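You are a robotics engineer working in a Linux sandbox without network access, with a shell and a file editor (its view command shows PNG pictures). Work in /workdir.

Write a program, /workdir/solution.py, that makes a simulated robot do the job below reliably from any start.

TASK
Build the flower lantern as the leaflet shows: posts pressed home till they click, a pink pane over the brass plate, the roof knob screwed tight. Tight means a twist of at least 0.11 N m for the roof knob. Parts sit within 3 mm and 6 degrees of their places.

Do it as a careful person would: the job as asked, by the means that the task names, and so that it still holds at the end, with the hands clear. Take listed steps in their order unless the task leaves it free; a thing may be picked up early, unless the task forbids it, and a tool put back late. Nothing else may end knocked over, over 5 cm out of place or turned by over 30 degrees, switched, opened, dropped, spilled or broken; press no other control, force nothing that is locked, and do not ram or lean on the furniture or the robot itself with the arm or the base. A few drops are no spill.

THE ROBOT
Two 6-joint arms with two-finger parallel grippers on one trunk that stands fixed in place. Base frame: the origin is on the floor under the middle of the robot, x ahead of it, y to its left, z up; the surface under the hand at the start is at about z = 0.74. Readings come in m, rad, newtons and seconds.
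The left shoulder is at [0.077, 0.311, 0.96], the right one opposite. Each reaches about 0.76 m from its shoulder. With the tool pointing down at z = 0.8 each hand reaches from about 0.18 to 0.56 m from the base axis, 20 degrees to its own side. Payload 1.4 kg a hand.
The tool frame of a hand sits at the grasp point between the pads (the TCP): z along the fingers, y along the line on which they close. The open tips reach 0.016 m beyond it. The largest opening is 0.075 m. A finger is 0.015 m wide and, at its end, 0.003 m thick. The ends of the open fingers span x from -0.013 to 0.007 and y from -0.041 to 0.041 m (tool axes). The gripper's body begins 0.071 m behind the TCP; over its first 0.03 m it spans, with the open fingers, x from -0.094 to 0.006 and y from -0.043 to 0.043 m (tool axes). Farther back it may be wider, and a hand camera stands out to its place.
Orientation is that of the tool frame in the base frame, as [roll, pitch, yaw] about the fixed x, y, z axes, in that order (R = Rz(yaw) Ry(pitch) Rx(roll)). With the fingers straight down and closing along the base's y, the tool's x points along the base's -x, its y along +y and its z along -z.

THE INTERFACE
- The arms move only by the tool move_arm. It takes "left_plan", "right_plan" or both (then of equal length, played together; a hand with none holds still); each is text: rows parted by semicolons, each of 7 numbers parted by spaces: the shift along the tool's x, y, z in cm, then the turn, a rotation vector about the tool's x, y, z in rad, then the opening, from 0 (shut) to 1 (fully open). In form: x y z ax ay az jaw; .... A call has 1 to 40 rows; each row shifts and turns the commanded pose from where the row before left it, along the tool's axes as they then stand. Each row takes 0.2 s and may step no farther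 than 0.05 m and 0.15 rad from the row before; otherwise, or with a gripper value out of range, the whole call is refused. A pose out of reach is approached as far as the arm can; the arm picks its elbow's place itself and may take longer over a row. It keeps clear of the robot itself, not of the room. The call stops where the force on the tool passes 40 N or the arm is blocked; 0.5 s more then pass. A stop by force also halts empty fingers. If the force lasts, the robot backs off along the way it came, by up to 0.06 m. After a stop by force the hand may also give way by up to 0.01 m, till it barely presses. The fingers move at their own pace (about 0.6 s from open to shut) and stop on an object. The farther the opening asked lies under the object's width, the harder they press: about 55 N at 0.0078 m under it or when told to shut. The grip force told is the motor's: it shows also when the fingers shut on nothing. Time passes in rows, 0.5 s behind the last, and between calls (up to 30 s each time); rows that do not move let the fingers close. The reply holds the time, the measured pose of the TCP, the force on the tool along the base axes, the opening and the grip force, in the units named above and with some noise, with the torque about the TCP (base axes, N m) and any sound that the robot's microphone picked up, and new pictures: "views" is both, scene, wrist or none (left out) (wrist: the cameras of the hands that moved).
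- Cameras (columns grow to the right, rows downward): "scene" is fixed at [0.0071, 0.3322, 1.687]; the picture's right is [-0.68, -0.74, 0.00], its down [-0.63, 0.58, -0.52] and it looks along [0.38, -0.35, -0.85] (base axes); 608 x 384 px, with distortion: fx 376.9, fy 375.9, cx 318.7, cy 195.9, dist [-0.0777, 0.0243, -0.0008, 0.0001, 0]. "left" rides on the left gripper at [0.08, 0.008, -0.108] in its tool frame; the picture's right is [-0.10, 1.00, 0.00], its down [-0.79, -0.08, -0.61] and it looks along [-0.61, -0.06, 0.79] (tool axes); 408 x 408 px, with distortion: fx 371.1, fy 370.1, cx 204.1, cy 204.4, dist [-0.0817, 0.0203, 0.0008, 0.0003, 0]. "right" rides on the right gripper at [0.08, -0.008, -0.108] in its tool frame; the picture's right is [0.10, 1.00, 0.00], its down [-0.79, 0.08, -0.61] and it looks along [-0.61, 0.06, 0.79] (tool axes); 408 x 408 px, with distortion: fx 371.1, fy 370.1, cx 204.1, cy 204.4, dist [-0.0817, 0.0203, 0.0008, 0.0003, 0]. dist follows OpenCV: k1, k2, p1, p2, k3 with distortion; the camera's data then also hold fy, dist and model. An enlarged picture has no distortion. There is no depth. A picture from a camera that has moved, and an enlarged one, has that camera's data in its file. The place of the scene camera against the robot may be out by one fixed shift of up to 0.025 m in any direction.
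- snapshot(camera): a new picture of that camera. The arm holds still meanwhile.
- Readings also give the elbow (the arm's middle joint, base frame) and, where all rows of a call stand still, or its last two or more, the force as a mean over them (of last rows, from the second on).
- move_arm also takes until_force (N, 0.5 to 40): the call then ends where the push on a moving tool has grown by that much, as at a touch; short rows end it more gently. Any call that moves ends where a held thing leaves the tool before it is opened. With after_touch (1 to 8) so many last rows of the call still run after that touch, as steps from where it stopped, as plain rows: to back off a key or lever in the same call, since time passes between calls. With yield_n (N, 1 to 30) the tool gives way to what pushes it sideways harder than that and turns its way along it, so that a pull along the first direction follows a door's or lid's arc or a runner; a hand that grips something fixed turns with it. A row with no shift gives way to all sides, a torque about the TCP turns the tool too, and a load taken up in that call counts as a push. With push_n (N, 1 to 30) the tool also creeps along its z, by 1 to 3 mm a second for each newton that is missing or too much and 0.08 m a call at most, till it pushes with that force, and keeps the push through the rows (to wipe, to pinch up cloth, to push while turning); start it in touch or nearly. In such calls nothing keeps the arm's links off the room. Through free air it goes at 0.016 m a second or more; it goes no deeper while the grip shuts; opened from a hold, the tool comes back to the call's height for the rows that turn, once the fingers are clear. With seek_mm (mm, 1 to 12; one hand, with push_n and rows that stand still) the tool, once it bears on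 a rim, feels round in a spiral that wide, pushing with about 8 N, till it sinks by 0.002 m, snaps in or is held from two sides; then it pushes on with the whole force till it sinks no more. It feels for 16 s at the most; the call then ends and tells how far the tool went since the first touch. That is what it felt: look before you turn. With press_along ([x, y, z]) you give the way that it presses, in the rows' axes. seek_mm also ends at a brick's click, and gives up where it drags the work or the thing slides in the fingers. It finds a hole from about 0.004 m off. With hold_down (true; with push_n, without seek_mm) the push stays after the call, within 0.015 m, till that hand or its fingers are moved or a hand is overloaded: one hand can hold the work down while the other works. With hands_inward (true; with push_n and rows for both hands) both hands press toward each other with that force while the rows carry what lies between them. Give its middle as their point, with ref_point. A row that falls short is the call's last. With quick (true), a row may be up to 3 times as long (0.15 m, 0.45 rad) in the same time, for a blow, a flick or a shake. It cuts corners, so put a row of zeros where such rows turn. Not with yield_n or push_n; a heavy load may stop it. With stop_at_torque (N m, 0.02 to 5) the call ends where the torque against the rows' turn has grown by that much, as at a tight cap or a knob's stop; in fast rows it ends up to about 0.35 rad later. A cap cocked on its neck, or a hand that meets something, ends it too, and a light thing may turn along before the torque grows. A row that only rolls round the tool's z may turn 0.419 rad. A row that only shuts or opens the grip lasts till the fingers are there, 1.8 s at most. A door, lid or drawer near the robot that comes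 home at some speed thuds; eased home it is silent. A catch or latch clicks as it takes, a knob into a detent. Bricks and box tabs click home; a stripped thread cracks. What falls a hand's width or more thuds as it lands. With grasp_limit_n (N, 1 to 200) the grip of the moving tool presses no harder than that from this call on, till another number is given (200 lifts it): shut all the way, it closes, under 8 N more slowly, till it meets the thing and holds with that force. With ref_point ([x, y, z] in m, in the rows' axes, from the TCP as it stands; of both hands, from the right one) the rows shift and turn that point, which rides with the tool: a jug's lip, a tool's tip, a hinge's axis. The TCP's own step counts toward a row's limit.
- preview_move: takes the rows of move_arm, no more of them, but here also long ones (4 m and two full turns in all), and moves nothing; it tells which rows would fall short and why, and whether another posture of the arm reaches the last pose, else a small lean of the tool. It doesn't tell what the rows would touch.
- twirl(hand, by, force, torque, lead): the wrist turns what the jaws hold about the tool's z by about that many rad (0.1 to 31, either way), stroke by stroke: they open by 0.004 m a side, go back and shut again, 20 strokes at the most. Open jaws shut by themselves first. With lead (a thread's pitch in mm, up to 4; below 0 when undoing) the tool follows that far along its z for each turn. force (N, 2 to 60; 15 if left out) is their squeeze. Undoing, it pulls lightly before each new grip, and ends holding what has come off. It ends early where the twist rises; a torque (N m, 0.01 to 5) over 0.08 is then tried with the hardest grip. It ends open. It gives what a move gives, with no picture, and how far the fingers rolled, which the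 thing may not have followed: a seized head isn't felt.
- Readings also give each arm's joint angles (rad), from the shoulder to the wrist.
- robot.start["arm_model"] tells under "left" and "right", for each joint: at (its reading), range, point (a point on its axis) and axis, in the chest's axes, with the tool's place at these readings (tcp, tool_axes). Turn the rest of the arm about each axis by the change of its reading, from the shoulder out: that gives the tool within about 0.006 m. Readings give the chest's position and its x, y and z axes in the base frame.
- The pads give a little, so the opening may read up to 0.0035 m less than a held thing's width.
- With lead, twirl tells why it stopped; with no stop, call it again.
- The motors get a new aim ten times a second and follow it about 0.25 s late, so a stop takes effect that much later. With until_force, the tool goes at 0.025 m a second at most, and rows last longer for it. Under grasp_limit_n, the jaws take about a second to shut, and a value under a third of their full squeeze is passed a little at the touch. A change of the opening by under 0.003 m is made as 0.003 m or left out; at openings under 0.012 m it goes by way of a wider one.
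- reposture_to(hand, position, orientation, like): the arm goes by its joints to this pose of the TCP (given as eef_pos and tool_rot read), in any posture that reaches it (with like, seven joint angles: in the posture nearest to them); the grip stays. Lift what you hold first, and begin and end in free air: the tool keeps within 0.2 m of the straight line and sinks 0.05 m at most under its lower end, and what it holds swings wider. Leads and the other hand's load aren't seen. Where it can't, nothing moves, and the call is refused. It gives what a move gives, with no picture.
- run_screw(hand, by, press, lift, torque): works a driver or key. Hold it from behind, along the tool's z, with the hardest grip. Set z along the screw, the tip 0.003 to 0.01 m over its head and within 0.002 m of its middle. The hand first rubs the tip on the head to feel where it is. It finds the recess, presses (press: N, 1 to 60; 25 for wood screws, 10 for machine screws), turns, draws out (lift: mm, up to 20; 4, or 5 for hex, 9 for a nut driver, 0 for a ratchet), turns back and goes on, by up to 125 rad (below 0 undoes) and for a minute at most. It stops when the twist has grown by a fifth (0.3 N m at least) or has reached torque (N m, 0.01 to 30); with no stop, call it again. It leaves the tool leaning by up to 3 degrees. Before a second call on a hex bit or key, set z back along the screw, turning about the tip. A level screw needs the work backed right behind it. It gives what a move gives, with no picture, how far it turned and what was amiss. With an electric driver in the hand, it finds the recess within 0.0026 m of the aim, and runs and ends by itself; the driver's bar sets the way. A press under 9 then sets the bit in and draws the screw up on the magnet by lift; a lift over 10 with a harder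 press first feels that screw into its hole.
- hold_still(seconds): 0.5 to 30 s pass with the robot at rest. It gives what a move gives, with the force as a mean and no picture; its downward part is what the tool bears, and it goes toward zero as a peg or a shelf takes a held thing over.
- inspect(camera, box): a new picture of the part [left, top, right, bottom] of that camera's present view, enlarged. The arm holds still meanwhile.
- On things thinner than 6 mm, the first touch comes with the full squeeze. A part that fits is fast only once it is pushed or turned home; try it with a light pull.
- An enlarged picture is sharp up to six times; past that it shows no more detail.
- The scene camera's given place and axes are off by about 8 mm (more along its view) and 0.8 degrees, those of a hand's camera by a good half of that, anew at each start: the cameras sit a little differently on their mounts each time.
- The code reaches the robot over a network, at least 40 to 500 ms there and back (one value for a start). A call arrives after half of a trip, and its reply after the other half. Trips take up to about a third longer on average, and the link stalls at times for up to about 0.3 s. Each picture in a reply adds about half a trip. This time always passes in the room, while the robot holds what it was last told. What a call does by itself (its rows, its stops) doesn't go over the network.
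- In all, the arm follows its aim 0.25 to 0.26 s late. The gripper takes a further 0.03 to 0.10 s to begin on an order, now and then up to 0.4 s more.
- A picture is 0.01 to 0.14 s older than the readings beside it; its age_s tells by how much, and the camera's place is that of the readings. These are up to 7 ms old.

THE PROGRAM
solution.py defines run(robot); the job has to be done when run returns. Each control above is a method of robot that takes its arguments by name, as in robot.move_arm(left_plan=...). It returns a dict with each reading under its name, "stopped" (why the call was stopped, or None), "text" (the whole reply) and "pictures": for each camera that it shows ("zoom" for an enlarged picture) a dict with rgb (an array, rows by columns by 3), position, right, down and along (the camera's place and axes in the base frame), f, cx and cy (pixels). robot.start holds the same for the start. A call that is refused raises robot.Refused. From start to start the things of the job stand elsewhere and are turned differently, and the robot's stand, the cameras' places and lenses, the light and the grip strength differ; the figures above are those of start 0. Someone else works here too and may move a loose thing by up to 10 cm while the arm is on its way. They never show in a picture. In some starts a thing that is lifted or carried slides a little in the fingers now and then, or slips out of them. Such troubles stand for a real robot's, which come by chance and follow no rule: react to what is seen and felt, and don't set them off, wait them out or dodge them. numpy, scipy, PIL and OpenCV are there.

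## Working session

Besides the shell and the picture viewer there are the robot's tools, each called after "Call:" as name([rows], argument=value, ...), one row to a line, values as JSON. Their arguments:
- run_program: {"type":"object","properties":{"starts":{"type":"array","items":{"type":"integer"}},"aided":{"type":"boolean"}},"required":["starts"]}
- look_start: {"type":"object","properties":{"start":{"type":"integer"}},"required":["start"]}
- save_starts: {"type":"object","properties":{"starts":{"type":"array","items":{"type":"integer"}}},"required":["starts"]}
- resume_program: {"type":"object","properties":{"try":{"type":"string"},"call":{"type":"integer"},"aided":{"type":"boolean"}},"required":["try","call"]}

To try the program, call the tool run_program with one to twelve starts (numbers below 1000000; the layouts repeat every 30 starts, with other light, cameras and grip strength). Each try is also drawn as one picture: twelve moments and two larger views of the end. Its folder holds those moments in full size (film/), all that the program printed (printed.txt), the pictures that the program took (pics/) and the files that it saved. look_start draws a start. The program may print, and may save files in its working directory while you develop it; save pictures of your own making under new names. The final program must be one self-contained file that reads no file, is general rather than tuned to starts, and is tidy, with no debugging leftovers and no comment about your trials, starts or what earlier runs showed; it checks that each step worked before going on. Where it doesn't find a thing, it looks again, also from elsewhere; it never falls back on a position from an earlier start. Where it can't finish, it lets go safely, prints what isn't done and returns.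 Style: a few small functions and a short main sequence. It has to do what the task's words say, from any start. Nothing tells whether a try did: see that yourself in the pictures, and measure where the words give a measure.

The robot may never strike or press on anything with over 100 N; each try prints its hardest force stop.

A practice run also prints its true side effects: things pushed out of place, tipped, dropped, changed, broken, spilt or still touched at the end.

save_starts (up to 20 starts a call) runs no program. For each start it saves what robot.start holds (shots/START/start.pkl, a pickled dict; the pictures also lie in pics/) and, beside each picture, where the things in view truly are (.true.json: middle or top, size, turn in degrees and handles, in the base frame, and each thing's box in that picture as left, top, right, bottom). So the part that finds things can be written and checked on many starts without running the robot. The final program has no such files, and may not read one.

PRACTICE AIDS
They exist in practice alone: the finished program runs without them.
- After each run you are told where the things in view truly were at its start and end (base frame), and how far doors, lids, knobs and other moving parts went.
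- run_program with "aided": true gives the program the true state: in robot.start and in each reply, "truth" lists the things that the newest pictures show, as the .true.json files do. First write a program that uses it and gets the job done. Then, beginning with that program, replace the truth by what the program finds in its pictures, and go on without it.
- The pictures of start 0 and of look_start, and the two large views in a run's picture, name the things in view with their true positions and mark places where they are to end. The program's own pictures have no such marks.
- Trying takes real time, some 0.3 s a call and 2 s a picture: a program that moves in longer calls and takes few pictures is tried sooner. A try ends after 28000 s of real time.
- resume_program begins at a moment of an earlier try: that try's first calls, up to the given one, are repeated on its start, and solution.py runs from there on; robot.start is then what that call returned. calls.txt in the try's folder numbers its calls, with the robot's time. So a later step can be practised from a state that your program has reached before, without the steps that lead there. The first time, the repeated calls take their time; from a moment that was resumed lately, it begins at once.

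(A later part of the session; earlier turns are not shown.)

```bash
cd /workdir/dev; ./around 048_start84 "pane jammed" 26 22; ./around 048_start76 "pane jammed" 24 3
```

```text
  settled base .77 0,0,0,0,0,0
  aligned -.2,-.2,100.1,-.3,.1,.2 1.5,1.0,1.1
  pushed 5 -.4,0,98.2,-.3,.1,.2 -.3,.6,2.5
  n0429 watch r board 289/303  0,0,-.4,0,0,0 | base 22/40 0,0,0,0,0,.1 | pane 40/51 -.1,.1,0,0,0,-.1
  n0433 watch r board 339/349  0,-.2,.2,0,0,-.1 | base 41/76 0,0,0,0,0,-.1 | pane 88/129 -.1,-.1,-.1,-.1,.1,.3
  settled base .77 0,0,0,0,0,0
  n0439 watch r board 342/349  -.1,0,0,0,0,-.1 | base 45/76 .1,.1,0,0,0,0 | pane 85/129 -.2,-.1,-.1,0,.1,.1
  settled base .77 0,0,0,0,0,0
  aligned -.6,-.2,100.7,0,0,.1 1.1,.4,.1
  pushed 5 -.7,.3,98.4,0,-.1,-.1 -4.5,-1.2,-.1
  n0443 watch r board 287/305  .1,-.1,-.5,.1,0,.1 | base 22/39 -.1,0,0,0,0,.1 | pane 36/52 -.1,0,0,0,0,-.1
  n0448 watch r board 339/347  .3,-.4,.1,0,0,.1 | base 42/77 -.1,.2,0,0,0,-.1 | pane 86/129 -.1,0,0,0,.1,.2
  settled base .76 0,0,0,0,0,0
  n0452 watch r board 340/350  .2,.1,-.1,0,.1,0 | base 45/72 .1,-.1,0,0,0,0 | pane 83/129 -.2,0,0,0,.1,0
  settled base .78 0,0,0,0,0,0
  aligned -.7,.3,101.1,-.1,0,.1 4.2,1.5,.8
  pushed 5 -1.3,1.4,97.9,-.1,0,.1 3.3,1.1,6.7
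  n0456 watch r board 286/305  -.2,0,-.5,0,0,0 | base 23/39 0,0,0,0,0,.1 | pane 36/49 0,0,0,0,0,0
  n0460 watch r board 344/351  -.1,-.2,0,0,0,0 | base 46/73 0,0,0,0,0,-.1 | pane 89/129 -.1,-.1,0,0,0,.1
  settled base .79 0,0,0,0,0,0
  aligned 0,-.4,100.9,-.1,.2,.1 -3.6,-1.0,.1
  pushed 5 -.9,1.3,97.0,.2,.3,0 3.6,2.7,9.2
  SHIFTED -.1,.2,-3.9,0,0,-.1
  n0464 watch r board 286/303  -.1,-.1,-.5,0,0,-.1 | base 20/39 -.1,.1,0,0,0,0 | pane 38/49 -.1,0,0,0,0,0
  entered -1.0,1.3,93.6,.1,.4,-.1 3.6,2.7,9.2
  n0466 watch r board 250/267  -.8,-.3,-.2,.1,-.2,-.1 | base 5/32 .1,-1.2,0,0,0,-.4 | pane 22/39 0,0,0,0,0,0
  SAID Trying again, as the pane jammed on its way down. c 467
  FIND ['pane', 'base'] c 467
  settled base .91 -.1,.6,-.4,0,-.1,.5
  settled base .34 -4.8,-7.2,0,-.7,-.2,1.0
  settled base .91 .2,-.7,-.4,0,-.1,.2
  settled base .35 -4.2,-5.3,-.4,-.1,0,0
  located base lead .57 1.41 3 on None -124.9,-54.0,11.6 lean .1 yaw .2
##### panes c 474 cpu 200 real 1769
== pane c 474 t 663.0
  FINAL pane -.5,.1,0,0,0,.1
== pane c 474 t 663.0
  FINAL pane -.4,0,0,0,0,.3
== pane c 474 t 663.0
  chose right  tilt 11.6 -15.5,-1.1,105.6 headings -.5,90.5
  n0477 watch r board 308/320  -.3,.1,0,0,0,-.2 | base 17/38 .2,.3,0,0,0,-.1 | pane 27/55 0,0,0,0,0,.1
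  n0482 watch r board 345/357  .6,-.2,.2,.1,.1,.1 | base 40/73 -.1,.2,0,0,0,0 | pane 49/123 .1,-.2,0,-.1,0,.1
  settled base .74 0,0,0,0,0,0
  n0493 watch r board 338/356  .1,-.2,.2,.1,0,-.1 | base 34/69 .2,0,0,0,0,0 | pane 45/132 0,0,0,-.1,0,.2
  settled base .75 0,0,0,0,0,0
  n0500 watch r board 346/356  -.3,.4,.1,0,0,-.1 | base 39/70 -.1,-.2,0,0,0,0 | pane 46/132 0,-.1,0,-.1,0,.1
  settled base .74 0,0,0,0,0,0
  aligned -.1,-.1,99.9,-.1,0,.3 .6,.5,1.3
  pushed 5 .1,0,93.8,-.1,0,.2 .5,1.2,2.5
  n0410 pick r board 89/90  0,.2,-.1,0,0,0
  settled pane .92 .1,-.3,0,1.5,-.1,.3
  n0416 pick r board 73/73  .6,.9,.1,-.1,.1,-.1
  picked True .0024 .9,-.1,.4,-.2,.2,-.4
  n0420 watch r board 308/313  1.0,-.5,-.6,.2,.2,.1 | base 60/77 -.1,.1,0,0,0,.1 | pane 50/53 -.1,0,0,0,0,0
  n0423 watch r board 388/403  1.0,-.8,-1.6,.2,.1,0 | base 123/155 0,-.2,0,0,0,.1 | pane 106/126 -.1,.2,0,.1,.1,.2
  settled base .84 0,0,0,0,0,0
  n0426 watch r board 383/403  0,-.1,-.2,0,0,0 | base 124/155 0,0,0,0,0,0 | pane 110/126 -.3,.1,-.1,0,.2,.1
  settled base .85 0,0,0,0,0,0
  n0429 watch r board 382/402  0,0,0,0,0,0 | base 120/154 0,0,0,0,0,0 | pane 111/126 -.1,.1,0,.1,.1,.1
  settled base .85 0,0,0,0,0,0
  n0432 watch r board 379/401  -.1,0,0,0,0,0 | base 122/154 0,0,0,0,0,0 | pane 109/126 -.1,.1,0,.1,0,.1
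  settled base .86 0,0,0,0,0,0
  aligned -6.6,-1.7,107.3,-.6,1.8,.4 3.3,1.2,14.7
  pushed 5 -6.7,-1.9,106.9,-.6,1.8,.2 .6,-.9,11.9
  n0436 watch r board 302/307  -.4,.2,.1,0,-.1,-.1 | base 64/81 .2,.1,0,0,0,-.1 | pane 50/53 0,0,0,0,0,0
  n0443 watch r board 411/429  -.4,.2,0,0,.1,-.1 | base 109/133 -.1,-.2,0,0,0,.1 | pane 85/125 -.1,.1,0,0,.1,0
  settled base .86 0,0,0,0,0,0
  aligned .2,.3,99.7,-.1,.1,.1 5.2,1.6,1.2
  pushed 5 2.1,-.5,91.2,-.4,-.3,.1 4.0,1.7,2.2
  SHIFTED -10.2,-.1,-3.1,-.1,6.2,.1
  n0447 watch r board 319/322  -.4,0,.1,0,-.1,0 | base 60/74 -.1,.2,0,0,0,-.1 | pane 40/44 0,0,0,0,0,0
  entered -7.7,-.8,88.1,-.5,5.8,.3 4.0,1.7,2.2
  n0453 watch r board 324/329  -.4,-.5,-1.2,.3,.1,-.1 | base 50/70 .3,-.2,0,0,0,-.2 | pane 28/31 0,0,0,0,0,0
  SAID Trying again, as the pane jammed on its way down. c 454
  FIND ['base', 'pane'] c 454
  settled base .88 .1,.1,-.2,.1,-.2,.2
  settled base .29 -1.4,.5,-.1,-2.2,.6,1.4
```

```bash
cd /workdir; ls; wc -l src/*.py; ls dev; ls runs | tail -30
```

```text
dev
pics
runs
shots
solution.py
src
src_036
src_044
src_048
start0
v
   87 src/a_geom.py
  129 src/b_shape.py
  151 src/c_kit.py
  187 src/d_vision.py
   68 src/e_grid.py
  110 src/f_chain.py
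  128 src/g_arm.py
   98 src/h_parts.py
  112 src/i_world.py
  201 src/k_plan.py
  214 src/l_find.py
  330 src/m_handle.py
   83 src/n_job.py
 1898 total
__pycache__
all.sh
around
atrest.py
build.py
bumps.py
calls.py
common.py
dbg.py
ed.py
fake.py
held.pkl
kin.py
lay.py
lg
lib0.py
loc.pkl
models0.py
mont.py
moves.py
pk.py
plot.py
resid.py
sm
sv.py
sv2.py
t1.py
t10.py
t11.py
t12.py
t13.py
t14.py
t15.py
t16.py
t17.py
t18.py
t19.py
t2.py
t20.py
t21.py
t22.py
t23.py
t24.py
t25.py
t26.py
t27.py
t28.py
t29.py
t3.py
t30.py
t31.py
t32.py
t33.py
t34.py
t35.py
t36.py
t37.py
t38.py
t39.py
t4.py
t40.py
t41.py
t42.py
t43.py
t44.py
t45.py
t46.py
t47.py
t48.py
t49.py
t5.py
t50.py
t51.py
t52.py
t53.py
t54.py
t55.py
t56.py
t6.py
t7.py
t8.py
t9.py
tr.py
tries.py
tru.py
x1.py
x10.py
x11.py
x12.py
x13.py
x14.py
x15.py
x16.py
x2.py
x3.py
x4.py
x5.py
x6.py
x7.py
x8.py
x9.py
043_start77
043_start82
043_start88
044_start104
044_start64
044_start67
044_start68
044_start71
044_start78
044_start82
044_start85
044_start88
044_start90
044_start91
044_start96
045_start68
046_start90
047_start90
048_start70
048_start75
048_start76
048_start78
048_start79
048_start80
048_start81
048_start83
048_start84
048_start86
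048_start89
048_start90
```

```bash
cd /workdir; cat src/m_handle.py
```

```text
# ---------------------------------------------------------------- handling

LEAD, SNUG, TIGHT = 1 * MM / (2 * np.pi), 0.14, 0.21


def pick(world, arm, part, grasp, rise):
    """Looks at the part from close by, takes it and lifts it, unless the hand turns out to have no way in."""
    opening = min(part.width + GAP, OPEN)
    for _ in range(3):
        way_in, before = approach(world, arm, part.T @ grasp, opening, part, part.T), part.local
        if way_in is None:
            return False
        views = [] if in_sight(world, arm, way_in, part) else look_closely(world, part, 1)
        arm.jaw = opening
        travel(world, arm, way_in)
        if world.settle(views + world.look(arm).views, part, part.nearby()) < (0.3 if part.found_again else 0.5):
            part.local = before
            raise Trouble(f"the {part.name} is not where it was", part)
        if span(before, part.local) < 6 * MM:
            break
    arm.go(moved(part.T @ grasp, 2 * MM * EZ), stride=0.012)
    arm.steer(part.T @ grasp, within=0.7 * MM)
    arm.grip(0)
    if abs(arm.opening - part.width + 1.2 * MM) > min(3.5 * MM, 0.4 * part.width):
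        raise Trouble(f"the {part.name} was not caught", part)
    views, arm.held = world.look(arm).views, part
    part.hand_to(arm)
    centred = moved(part.local, -(part.local @ grasp)[1, 3] * EY)
    world.settle(views, part, [(centred, in_hand(arm, 0.7, 1.5, 1), 8, 0)])
    arm.go(moved(arm.T, rise * EZ), stride=0.015)
    return True


def in_hand(arm, down, ahead, pitch):
    """The covariance of the held part's pose, if it may have slid down or ahead, or pitched between the pads."""
    pads = inv(arm.held.T) @ pose(apply(arm.T, 8 * MM * EZ), turn(heading(arm.T) * EZ))
    R, p = pads[:3, :3], pads[:3, 3]
    J = np.block([[R, np.cross(p, R.T).T], [np.zeros((3, 3)), R]]) * spread([ahead, 0.3, down], [0.3, pitch, 0.3])
    return J @ J.T


def follow_hold(world, arm, view):
    """Corrects the held part's pose if the picture shows that it has slid or pitched between the fingers."""
    part, before, tried = arm.held, arm.held.local, []
    slides = [(slide, 1, 0.3, (5, 2.5), 6.5) for slide in (2, 4, 6, 8, 10)]
    for slide, down, pitch, radii, handicap in [(0, 0.3, 0.2, (4, 2.5), 0), *slides, (0, 3, 4, (16, 6, 2.5), 18),
                                                (0, 8, 10, (40, 10, 2.5), 20)]:
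        part.local = moved(before, -slide * MM * arm.T[2, :3])
        fit = Fit({part: in_hand(arm, down, down / 4, pitch)}, world.things()).refine([view], world.with_load(part), radii)
        hits, sought = fit.support(*world.with_load(part))
        tried.append((2 * hits - sought - handicap, part.local))
    part.local = max(tried, key=lambda entry: entry[0])[1]


def shiftable(world, view, seat):
    """How far the lantern, and the part that the seat is on, may have shifted, so far as the view can tell."""
    free = {part: part.doubt([0.5, 0.5, 0.1], 0.05, 0.5) for part in seat.chain()[1:2]}
    free |= {world.base: world.base.doubt([1, 1, 0.01], 0.01, 1)}
    return {part: doubt * (1 if len(view.visible(part, world.things())) > 15 else 0.02) for part, doubt in free.items()}


def watch(world, arm, seat, close=True):
    """Measures the held part against the lantern."""
    part, view = arm.held, arm.view()
    follow_hold(world, arm, view)
    free = shiftable(world, view, seat) | {part: in_hand(arm, 0.3, 0.05, 0.3)}
    fit, base = world.look(arm, free, part if close else None, radius=8, view=view), world.base
    if close and seat.holder is base:
        shifts = [(moved(base.local, 1.5 * MM * np.r_[way, 0]), free[base], 3, 0.03) for way in ROUND[::4]]
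        world.settle(fit.views, base, [(base.local, free[base], 3, 0), *shifts])
    return fit


def offset(part, seat):
    """How far the part's foot is beside its place, at the worst, and how high above it."""
    off = apply(part.T, part.foot) - apply(part.nearest_turn(seat.T), part.foot)
    return np.abs(off[:, :2] @ seat.T[:2, :2]).max(), off[:, 2].mean()


def over(arm, seat, height):
    """The hand's pose that holds its part at that height over the seat."""
    return moved(arm.held.nearest_turn(seat.T), height * EZ) @ inv(arm.held.local)


def align(world, arm, seat, height):
    part = arm.held
    for slack in np.linspace(0.6, 1.0, 4) * MM:
        arm.steer(over(arm, seat, height), apply(part.local, part.foot))
        watch(world, arm, seat)
        beside, above = offset(part, seat)
        if beside < slack and above > height - 1.5 * MM:
            return


def push_down(arm, force, seconds, **options):
    way = arm.reading_for(moved(arm.T, -0.02 * EZ))[:3, 3] - arm.reading[:3, 3]
    arm.send(arm.still(round(seconds / 0.2)), push_n=force, press_along=list(unit(way) @ arm.reading[:3, :3]), **options)


def pressing(arm):
    return arm.force[2] > 4.5


def enter(world, arm, seat, way_in=2.5 * MM):
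    """Gets the part's foot into the mouth of its seat."""
    part = arm.held
    for attempt in range(5):
        align(world, arm, seat, seat.depth + 2.5 * MM)
        push_down(arm, 5, 1, **{"seek_mm": 4} if attempt and part not in world.panes else {})
        watch(world, arm, seat, close=False)
        above = offset(part, seat)[1] - seat.depth
        if above < -way_in or part.clicked:
            return
        if pressing(arm):
            sight = apply(part.T, part.foot).mean(0) - (arm.T @ arm.mount)[:3, 3]
            part.local = inv(arm.T) @ moved(part.T, -(above + 0.5 * MM) / sight[2] * sight)
        ease(arm)
        arm.go(moved(arm.T, 3 * MM * EZ))
    raise Trouble(f"the {part.name} did not go into its place", world.base, seat.holder, part)


def sink(world, arm, seat):
    """Lowers the part in its guides till it stands."""
    part = arm.held
    for force in (5, 5, 5, 5, 8, 8):
        height = offset(part, seat)[1]
        if height > 15 * MM and arm.force[2] > 12:
            arm.go(over(arm, seat, seat.depth + 8 * MM), stride=0.012)
            raise Trouble(f"the {part.name} jammed on its way down", world.base, part)
        elif height > 15 * MM:
            arm.steer(over(arm, seat, max(height - 30 * MM, 8 * MM)), within=0.8 * MM)
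            watch(world, arm, seat, close=False)
        elif part.clicked or height < 4 * MM and pressing(arm):
            return
        elif height < -10 * MM:
            raise Trouble(f"the {part.name} found nothing to stand on", world.base, seat.holder, part)
        else:
            push_down(arm, force, 0.8 + max(height, 0) / 0.008)


def ease(arm):
    """Takes the pressure off."""
    for _ in range(4):
        if arm.force[2] > 3.5:
            arm.go(moved(arm.T, (arm.force[2] - 1) / 3000 * EZ))


def draw_back(world, arm, part):
    back = approach(world, arm, arm.T, arm.jaw, part, part.T)
    arm.go(moved(arm.T, -0.04 * arm.T[:3, 2]) if back is None else back, stride=0.012)


def let_go(arm):
    ease(arm)
    arm.grip(arm.forget().width + GAP)


def release(world, arm, seat):
    """Lets go, draws back, and sees how the part stands and that those fitted before it are still there."""
    part = arm.held
    let_go(arm)
    draw_back(world, arm, part)
    view = arm.view()
    world.look(arm, shiftable(world, view, seat), radius=8, view=view)
    part.hand_to(seat.holder)
    beside = inv(seat.T) @ part.T
    level = seat.local @ upright(*beside[:2, 3], 0, yaw_of(beside))
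    proud = 1 if part in world.posts else 0.1
    guesses = [(level, part.doubt([2, 2, proud], 0.1, 2), 12, 0), (part.local, part.doubt(3, 3, 3), 12, 0.12)]
    if world.settle([view], part, guesses if lean_of(seat.T) < 10 * DEG else part.nearby()) < 0.35:
        raise Trouble(f"the {part.name} is not where it was put", *world.with_load(part))
    for other in world.with_load(world.base, part):
        if other not in (world.base, part) and world.lacks(view, other):
            raise Trouble(f"the {other.name} has come out of its place", other)


def press_home(world, post, seat):
    """Takes the post anew with the wrist straight above it, and pushes harder and harder till it clicks."""
    arm, grasp, _, _ = next_move(world, post, seat, 0, holds([[42], [56], [72]], [15, 10, 20]))
    if arm.held or pick(world, arm, post, grasp, 0):
        start = arm.T
        for force in range(8, 33, 4):
            if not post.clicked and math.dist(arm.T[:2, 3], start[:2, 3]) < 4 * MM:
                push_down(arm, force, 1)
        release(world, arm, seat)
    if not post.clicked:
        raise Trouble("a post did not click", post)


def carry(world, part, seat, rise=0.02, last_holds=None):
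    """Brings the part to just above its seat, putting it down on the way if need be; returns the arm that holds it."""
    for _ in range(7):
        arm, grasp, target, goal = next_move(world, part, seat, rise, last_holds or part.holds)
        if arm.held or pick(world, arm, part, grasp, rise):
            travel(world, arm, moved(goal, (target.depth + 8 * MM) * EZ) @ inv(part.local))
            fit = watch(world, arm, target, close=False)
            for under in target.chain()[1:]:
                if fit.support(under)[1] > 40 and fit.share(under) < (0.15 if under.found_again else 0.3):
                    raise Trouble(f"the {under.name} is not where it was", world.base, under)
            if target is seat:
                return arm
            set_down(world, arm, target)
    raise Trouble(f"the {part.name} could not be brought to its place", part)


def set_down(world, arm, seat):
    if seat.depth:
        enter(world, arm, seat)
    else:
        arm.steer(over(arm, seat, 3 * MM), within=1.5 * MM)
    sink(world, arm, seat)
    release(world, arm, seat)


def roll(arm, knob, angle, step, **options):
    """Turns the hand about the knob's axis, following its thread; tells whether that was stopped."""
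    axis, before = pose(knob.T[:3, 3]), swing_of(arm, arm.T)
    goals = [axis @ upright(0, 0, LEAD * a, a) @ inv(axis) @ arm.T
             for a in np.linspace(0, angle, 2 + int(abs(angle) / step))[1:]]
    stopped = arm.go(*goals, **options)
    if arm.jaw == 0:
        knob.local = moved(knob.local, LEAD * (swing_of(arm, arm.T) - before) * EZ)
    return bool(stopped)


def regrip(world, arm, knob, seat):
    """Opens, turns back, looks at the knob on its stud and takes it anew; returns the gap under it."""
    arm.grip(knob.width + GAP)
    roll(arm, knob, seat.swing - swing_of(arm, arm.T), 10 * DEG)
    view = arm.view()
    free = shiftable(world, view, seat) | {world.roof: world.roof.doubt([0.5, 0.5, 0.1], 0.05, 2)}
    fit = world.look(arm, free | {knob: knob.doubt([0.1, 0.1, 0.5], 0.01, 0)}, view=view)
    if min(fit.share(knob), fit.share(world.roof)) < 0.4:
        raise Trouble("the knob or the roof has come out of its place", world.base, world.roof, knob)
    return knob.local[2, 3] - seat.local[2, 3]


def screw_on(world, seat):
    """Stands the knob on its stud and turns it, stroke by stroke, till it is down and a fresh grip finds it tight."""
    knob, grasp, down = world.knob, holds([[12]], [0])[0], False
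    if knob.holder not in world.arms and math.dist(knob.T[:3, 3], seat.T[:3, 3]) < 10 * MM:
        arm = next_move(world, knob, seat, 0, [grasp])[0]
        if not pick(world, arm, knob, inv(knob.T) @ upright(*knob.T[:3, 3], bearing(arm, knob.T) + seat.swing) @ grasp, 0):
            raise NoWay("no hand can get at the knob", knob)
    else:
        arm = carry(world, knob, seat, last_holds=[grasp])
        enter(world, arm, seat, 1.2 * MM)
    arm.held, knob.holder, knob.local = None, seat.holder, moved(seat.local, offset(knob, seat)[1] * EZ)
    for _ in range(22):
        if down:
            arm.go(moved(arm.T, -1.5 * MM * EZ))
            stopped = roll(arm, knob, -30 * DEG, 1.5 * DEG, stop_at_torque=TIGHT)
        else:
            stopped = roll(arm, knob, -seat.swing - swing_of(arm, arm.T), 10 * DEG, stop_at_torque=SNUG)
        gap = regrip(world, arm, knob, seat)
        if down and stopped and gap < 0.7 * MM:
            return draw_back(world, arm, knob)
        down = stopped and gap < 1.2 * MM
        arm.steer(upright(*knob.T[:3, 3], bearing(arm, knob.T) + seat.swing) @ grasp, within=0.6 * MM)
        arm.grip(0)
    raise Trouble("the knob is not tight", knob)


def in_place(part, seat):
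    miss = inv(part.nearest_turn(seat.T)) @ part.T
    within = 3.5 * MM if seat.holder else 10 * MM
    return (not isinstance(part.holder, Arm) and np.linalg.norm(miss[:3, 3]) < within
            and np.linalg.norm(turn_vector(miss)) < 5 * DEG)


def put_in(world, part, seat, rise=0.02):
    """Puts the part on its seat, unless it is there, and sees that it is."""
    part.seat = seat
    if not in_place(part, seat):
        for other in [arm.held for arm in world.arms if arm.held not in (part, None)]:
            set_aside(world, other, other.T[:2, 3])
        set_down(world, carry(world, part, seat, rise), seat)
    if not in_place(part, seat):
        raise Trouble(f"the {part.name} does not sit in its place", part)
    part.hand_to(seat.holder)
    part.fitted = bool(seat.holder)


def set_aside(world, part, near, suits=lambda place: True):
    """Stands the part on a free place that suits, if an arm can get at it."""
    for place in [place for place in free_places(world, part, near, 0.015) if suits(place)][:9:2]:
        with suppress(NoWay):
            seat = Seat(upright(*place), play=8)
            return set_down(world, carry(world, part, seat), seat)


def recover(world, doubted):
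    """Finds the parts that are in doubt, and puts back those that have come out of their places in the lantern.

    One that a hand still holds is put down, to be taken anew.
    """
    held = [part for part in doubted if part.holder in world.arms]
    lying = [part for part in world.things() if part in doubted and part not in held]
    for part in lying:
        part.found_again = True
    for arm in free_arms(world, 0):
        for part in [part for part in lying if math.dist(arm.T[:3, 3], apply(part.T, part.centre)) < 0.07][:1]:
            arm.grip(max(part.width + GAP, arm.jaw))
            draw_back(world, arm, part)
    search(world, lying, ROUNDS)
    for part in held:
        if part not in world.panes:
            set_aside(world, part, part.T[:2, 3])
            search(world, [] if part.holder else [part], ROUNDS)
    for part in lying + held:
        if part.fitted:
            put_in(world, part, part.seat)


def insist(world, step):
    """Takes the step; after a trouble, it looks anew and tries again."""
    troubles, doubted = [], set()
    while True:
        try:
            recover(world, doubted & set(world.things()))
            doubted.clear()
            return step(world)
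        except Trouble as trouble:
            troubles.append(str(trouble))
            if troubles.count(str(trouble)) > 3 or len(troubles) > 9:
                raise
            doubted.update(trouble.parts)
            print(f"Trying again, as {trouble}.")
```

```bash
cd /workdir; cat src/a_geom.py src/b_shape.py src/c_kit.py
```

```text
import math
from contextlib import suppress
from functools import cache
from itertools import zip_longest

import cv2
import numpy as np
from scipy.linalg import block_diag
from scipy.ndimage import gaussian_filter1d
from scipy.spatial import ConvexHull
from scipy.spatial.transform import Rotation

MM, DEG, GAMMA = 0.001, np.pi / 180, 2.2
EX, EY, EZ = np.eye(3)


class Trouble(Exception):
    """A step did not work. The parts given with the reason may not be where they were thought to be."""

    def __init__(self, reason, *parts):
        super().__init__(reason)
        self.parts = parts


class NoWay(Trouble):
    """No arm can make a move."""


# ---------------------------------------------------------------- geometry

def turn(vector):
    return cv2.Rodrigues(np.array(vector, float))[0]


def turn_vector(R):
    return Rotation.from_matrix(R[:3, :3]).as_rotvec()


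def pose(position=(0, 0, 0), R=np.eye(3)):
    T = np.eye(4)
    T[:3, :3], T[:3, 3] = R, position
    return T


def upright(x, y, z=0.0, yaw=0.0):
    return pose([x, y, z], turn(yaw * EZ))


def inv(T):
    return pose(-T[:3, :3].T @ T[:3, 3], T[:3, :3].T)


def apply(T, points):
    return np.asarray(points, float) @ T[:3, :3].T + T[:3, 3]


def moved(T, shift):
    return pose(T[:3, 3] + shift, T[:3, :3])


def nudge(step):
    """The pose of a small step: three shifts, then a rotation vector."""
    return pose(step[:3], turn(step[3:]))


def step_of(T):
    return np.r_[T[:3, 3], turn_vector(T)]


def unit(v):
    return v / np.maximum(np.linalg.norm(v, axis=-1, keepdims=True), 1e-12)


def spread(shift_mm, turn_deg):
    return np.r_[np.broadcast_to(shift_mm, 3) * MM, np.broadcast_to(turn_deg, 3) * DEG]


def yaw_of(T):
    return np.arctan2(T[1, 0] - T[0, 1], T[0, 0] + T[1, 1])


def lean_of(T):
    return np.arccos(np.clip(T[2, 2], -1, 1))


def wrap(angle, period):
    return (angle + period / 2) % period - period / 2


# ---------------------------------------------------------------- shapes of the things

CREASE, OUTLINE, CORNER, RULING = range(4)
SQUARE = np.array([[1.0, 1], [-1, 1], [-1, -1], [1, -1]])
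ROUND = np.array([[np.cos(a), np.sin(a)] for a in np.arange(24) * np.pi / 12])


class Shape:
    """Short pieces of a thing's edges, and convex blocks that hide what is behind them. Built in mm."""

    def __init__(self):
        self.rows, self.blocks = [], []

    def line(self, a, b, face1=EZ, face2=EZ, kind=CREASE, piece=6):
        a, b = np.array(a, float), np.array(b, float)
        n = max(1, round(np.linalg.norm(b - a) / piece))
        for i in range(n):
            middle = a + (b - a) * (i + 0.5) / n
            self.rows.append(np.r_[middle * MM, (b - a) / (2 * n) * MM, face1, face2, kind])

    def surface(self, outline, profile, at=(0, 0), piece=6, smooth=False):
        """Sweeps a profile of (half width, height) round an outline; the material is on the profile's left."""
        rings = [np.c_[outline * width + at, np.full(len(outline), z)] for width, z in profile]
        faces = [unit(np.cross(np.roll(a + b, -1, 0) - a - b, b - a)) for a, b in zip(rings, rings[1:])]
        for i in range(len(outline)):
            for k, face in enumerate(faces):
                if abs(face[i, 2]) < 0.99:
                    kind = CREASE if len(outline) == 4 else OUTLINE
                    self.line(rings[k][i], rings[k + 1][i], face[i - 1], face[i], kind, piece)
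            j = (i + 1) % len(outline)
            for k in range(1, len(faces)):
                one, two = faces[k - 1][i], faces[k][i]
                bulges = one @ (rings[k + 1][i] - rings[k][i]) < 0
                kind = OUTLINE if smooth or one @ two > 0.87 else CREASE if bulges else CORNER
                self.line(rings[k][i], rings[k][j], one, two, kind, piece)

    def block(self, outline, low, high, at=(0, 0)):
        outline = outline[::3] if len(outline) > 12 else outline
        a, b = (np.c_[outline * width + at, np.full(len(outline), z)] * MM for width, z in (low, high))
        normals = np.r_[unit(np.cross(np.roll(a + b, -1, 0) - a - b, b - a)), [-EZ, EZ]]
        self.blocks.append((normals, (normals * np.r_[a, a[:1], b[:1]]).sum(1)))

    def solid(self, outline, profile, at=(0, 0), piece=6, smooth=False):
        self.surface(outline, [(0, profile[0][1])] + profile + [(0, profile[-1][1])], at, piece, smooth)
        for low, high in zip(profile, profile[1:]):
            if high[1] > low[1]:
                self.block(outline, low, high, at)

    def hole(self, outline, width, z, at=(0, 0), piece=6, face=EZ):
        ring = np.c_[outline * width + at, np.full(len(outline), z)]
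        for a, b in zip(ring, np.roll(ring, -1, 0)):
            self.line(a, b, face, face, piece=piece)

    def hull(self, points):
        planes = np.unique(ConvexHull(np.array(points) * MM).equations.round(6), axis=0)
        self.blocks.append((planes[:, :3], -planes[:, 3]))

    def done(self):
        rows = np.array(self.rows).reshape(-1, 13)
        self.middle, self.half, self.face1, self.face2 = (rows[:, i:i + 3] for i in (0, 3, 6, 9))
        self.kind = rows[:, 12].astype(int)
        self.normals = np.concatenate([np.zeros((0, 3))] + [normals for normals, _ in self.blocks])
        self.offsets = np.concatenate([[]] + [offsets for _, offsets in self.blocks])
        self.firsts = np.cumsum([0] + [len(offsets) for _, offsets in self.blocks])[:-1]
        self.radius = np.linalg.norm(self.middle, axis=1).max() if len(rows) else np.inf
        return self

    def facing(self, eyes, index=slice(None)):
        """Which of the pieces show as edges from each of the eyes, given in the shape's own frame."""
        a, b = (eyes @ face[index].T - (face * self.middle)[index].sum(1) for face in (self.face1, self.face2))
        return np.select([self.kind[index] == OUTLINE, self.kind[index] == CORNER],
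                         [a * b < 0, np.minimum(a, b) > 0.01], np.maximum(a, b) > 0)


class Thing:
    """A shape at a pose, given in the board's frame or in that of its holder."""

    def __init__(self, shape, local, holder=None, name=""):
        self.shape, self.local, self.holder, self.name = shape, local, holder, name

    @property
    def T(self):
        return self.holder.T @ self.local if self.holder else self.local

    def chain(self):
        return [self] + (self.holder.chain() if self.holder else [])


def first_hit(eye, points, things):
    """For each point, the share of the way from the eye at which a block of one of the things begins, or else 1."""
    hit = np.ones(len(points))
    for thing in things:
        shape, back = thing.shape, inv(thing.T)
        if not shape.blocks:
            continue
        origin = apply(back, eye)
        slope = (apply(back, points) - origin) @ shape.normals.T + 1e-12
        crossing = (shape.offsets - 0.4 * MM - shape.normals @ origin) / slope
        enter = np.maximum.reduceat(np.where(slope < 0, crossing, 0), shape.firsts, axis=1).clip(0)
        leave = np.minimum.reduceat(np.where(slope > 0, crossing, 1), shape.firsts, axis=1)
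        hit = np.minimum(hit, np.where(enter < leave, enter, 1).min(1))
    return hit


def hidden(eye, points, things):
    return first_hit(eye, points, things) < 1


def relief(eye, ground, things):
    """The height of what the eye sees in front of each point of the ground."""
    return eye[2] + (ground[:, 2] - eye[2]) * first_hit(eye, ground, things)


def gaps(points, thing):
    """How far each of the points is from the thing's nearest block, or a little less."""
    beyond = apply(inv(thing.T), points) @ thing.shape.normals.T - thing.shape.offsets
    return np.maximum.reduceat(beyond, thing.shape.firsts, axis=1).min(1)


def clearance(points, radii, things, enough=0.03):
    """The least room between balls round the points and the things."""
    room, middle = enough, points.mean(0)
    extent = (np.linalg.norm(points - middle, axis=1) + radii).max()
    for thing in things:
        if math.dist(middle, thing.T[:3, 3]) < extent + thing.shape.radius + room:
            room = min(room, (gaps(points, thing) - radii).min())
    return room


# The board's frame has its origin on the mat, midway between the two racks, x away from the robot.
GRID, GRID_START = 20 * MM, np.array([-185.15, -360.15]) * MM
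MAT_MIDDLE, MAT_HALF, MAT_THICK = np.array([-45, 0]) * MM, np.array([150, 380]) * MM, 8 * MM
DECK, PITCH = 24 * MM, 45 * MM


def board_shape():
    s = Shape()
    for i in range(15):
        for j in range(37):
            corner = np.r_[GRID_START / MM + [20 * i, 20 * j], 0.1]
            for way in [EX] * (i < 14) + [EY] * (j < 36):
                s.line(corner + 3 * way, corner + 17 * way, kind=RULING, piece=20)
    s.solid(SQUARE * MAT_HALF / MM, [(1, -8), (1, 0)], MAT_MIDDLE / MM, piece=15)
    s.solid(SQUARE * [20, 112], [(1, 0), (1, 14)], (60, 240), piece=9)
    s.solid(SQUARE * [48, 108], [(1, 0), (1, 17.7)], (43.2, -240.2), piece=9)
    return s.done()


def base_shape():
    s = Shape()
    s.solid(SQUARE, [(65.8, 0), (65.8, 24)])
    for corner in SQUARE * PITCH / MM:
        s.hole(SQUARE, 10.75, 24, corner, piece=4)
    s.surface(ROUND, [(40, 24), (28.1, 24), (28.1, 30.2), (22.7, 30.2), (22.7, 24)], piece=9)
    s.block(ROUND, (28.1, 24), (28.1, 30))
    return s.done()


def cup_shape():
    s = Shape()
    s.solid(ROUND, [(20, 0), (22, 2), (22, 20)], piece=9)
    s.hole(ROUND, 20.2, 20)
    return s.done()


def candle_shape():
    s = Shape()
    s.solid(ROUND, [(16.5, 0), (18, 1.5), (18, 44)], piece=9)
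    s.solid(ROUND[::3], [(2.2, 45), (3.8, 51), (1.2, 61)], piece=9)
    return s.done()


def post_shape():
    s = Shape()
    for quarter in range(4):
        R = turn(quarter * np.pi / 2 * EZ)
        top = np.array([[9.9, -9.9, 110], [9.9, -2.5, 110], [6, -2.5, 110], [6, 2.5, 110], [9.9, 2.5, 110],
                        [9.9, 9.9, 110]]) @ R.T
        for a, b in zip(top, top[1:]):
            s.line(a, b, piece=4)
        for corner, face, low in ((top[1], EX, 10), (top[4], EX, 10), (top[5], EY, 2)):
            s.line([*corner[:2], low], corner, R @ EX, R @ face, piece=8)
        s.line(top[0] - 108 * EZ, top[5] - 108 * EZ, R @ EX, -EZ, piece=4)
    s.block(SQUARE, (9.9, 0), (9.9, 110))
    s.solid(ROUND[::2], [(4, 110), (4, 116.2), (2.3, 118)])
    return s.done()


def pane_shape():
    s = Shape()
    s.solid(SQUARE * [38, 1.5], [(1, 0), (1, 98)])
    return s.done()


def frame_shape():
    s = Shape()
    s.surface(SQUARE, [(32, 0), (60.8, 0), (60.8, 11), (32, 11), (32, 0), (60.8, 0)])
    for corner in SQUARE * PITCH / MM:
        s.hole(ROUND[::2], 5.2, 11, corner)
    for half, middle in (([14.4, 60.8], [46.4, 0]), ([60.8, 14.4], [0, 46.4])):
        for side in (-1, 1):
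            s.block(SQUARE * half, (1, 0), (1, 11), side * np.array(middle))
    return s.done()


def roof_shape():
    s = Shape()
    s.solid(SQUARE, [(31, 0), (31, 7)], piece=15)
    s.solid(SQUARE, [(65.8, 7), (65.8, 11), (17, 41.8)])
    s.solid(ROUND, [(13.9, 41.8), (13.9, 61.6)])
    s.solid(ROUND[::2], [(3, 61.6), (3, 68.3), (2, 70)])
    return s.done()


def knob_shape():
    s = Shape()
    s.solid(ROUND, [(9, 0), (9, 10), (14, 12.3), (14, 23.7), (8.5, 28)], piece=4, smooth=True)
    s.hole(ROUND[::2], 3.5, 0, face=-EZ)
    return s.done()


def room_shape():
    """The table, and a leaning wall where the leaflet stands."""
    s = Shape()
    s.block(SQUARE, (2000, -100), (2000, -8))
    s.hull([[x, y, z] for x, z in ((172, -8), (245, 265), (400, -8), (400, 265)) for y in (-450, 450)])
    return s.done()


def stand_shape():
    """The robot's own stand and shoulders, in the robot's frame, with the margin that its arms keep from them."""
    s = Shape()
    s.block(SQUARE * [163, 500], (1, 600), (1, 857))
    s.block(SQUARE * [120, 380], (1, 857), (1, 1000))
    return s.done()


# Along a finger: height in the tool's z, the x of its sloping edge, and its thickness.
FINGER = np.array([(16, -8, 3), (-11, -31, 7.5), (-36, -54, 18), (-60, -94, 30)])


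def finger_outline():
    """The open fingers' outline as their own camera sees it, in the tool's frame."""
    s, toward = Shape(), unit(EX - EZ)
    for side in (-1, 1):
        corners = np.array([[7, 55.4, -36], [7, 44.9, -10.7], [7, 40.2, 16], [7, 37.5, 16], [-6.8, 37.75, 16],
                            [-43.3, 39.5, -26]]) * [1, side, 1]
        for a, b in zip(corners, corners[1:]):
            s.line(a, b, toward, toward, piece=3.5)
    return s.done()


def hand_shape(opening):
    """The hand as blocks that hide things, a little larger than it is."""
    s = Shape()
    for side in (-1, 1):
        for levels in zip(FINGER, FINGER[1:]):
            s.hull([[x, side * (opening / MM / 2 + y), z + 1.5] for z, back, thick in levels
                    for x in (8.5, back - 2) for y in (-1, thick + 2)])
    s.block(SQUARE * [54, 57], (1, -101), (1, -58), (-44, 0))
    s.block(SQUARE, (34, -260), (34, -101), (-44, 0))
    return s.done()


def hand_balls():
    """Balls that cover the shut hand: x, y, z, radius, and the side to which the ball goes as the hand opens."""
    balls = []
    for z in np.r_[16:-12:-4, -12:-61:-8]:
        back, thick = (np.interp(-z, -FINGER[:, 0], FINGER[:, i]) for i in (1, 2))
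        balls += [[x, side * y, z, 0, side] for x in np.linspace(7, back, int((7 - back) / 7) + 2)
                  for y in (0, thick) for side in (-1, 1)]
    balls += [[x, y, z, 17, 0] for x in np.linspace(-84, -4, 6) for y in np.linspace(-42, 42, 6) for z in (-75, -95)]
    balls += [[-44, 0, z, 38, 0] for z in range(-125, -226, -25)]
    balls += [[x, 0, -116, 12, 0] for x in range(0, 71, 14)] + [[87, 0, -117, 26, 0]]
    return np.array(balls) * [MM, MM, MM, MM, 1]


HAND_BALLS = hand_balls()
```

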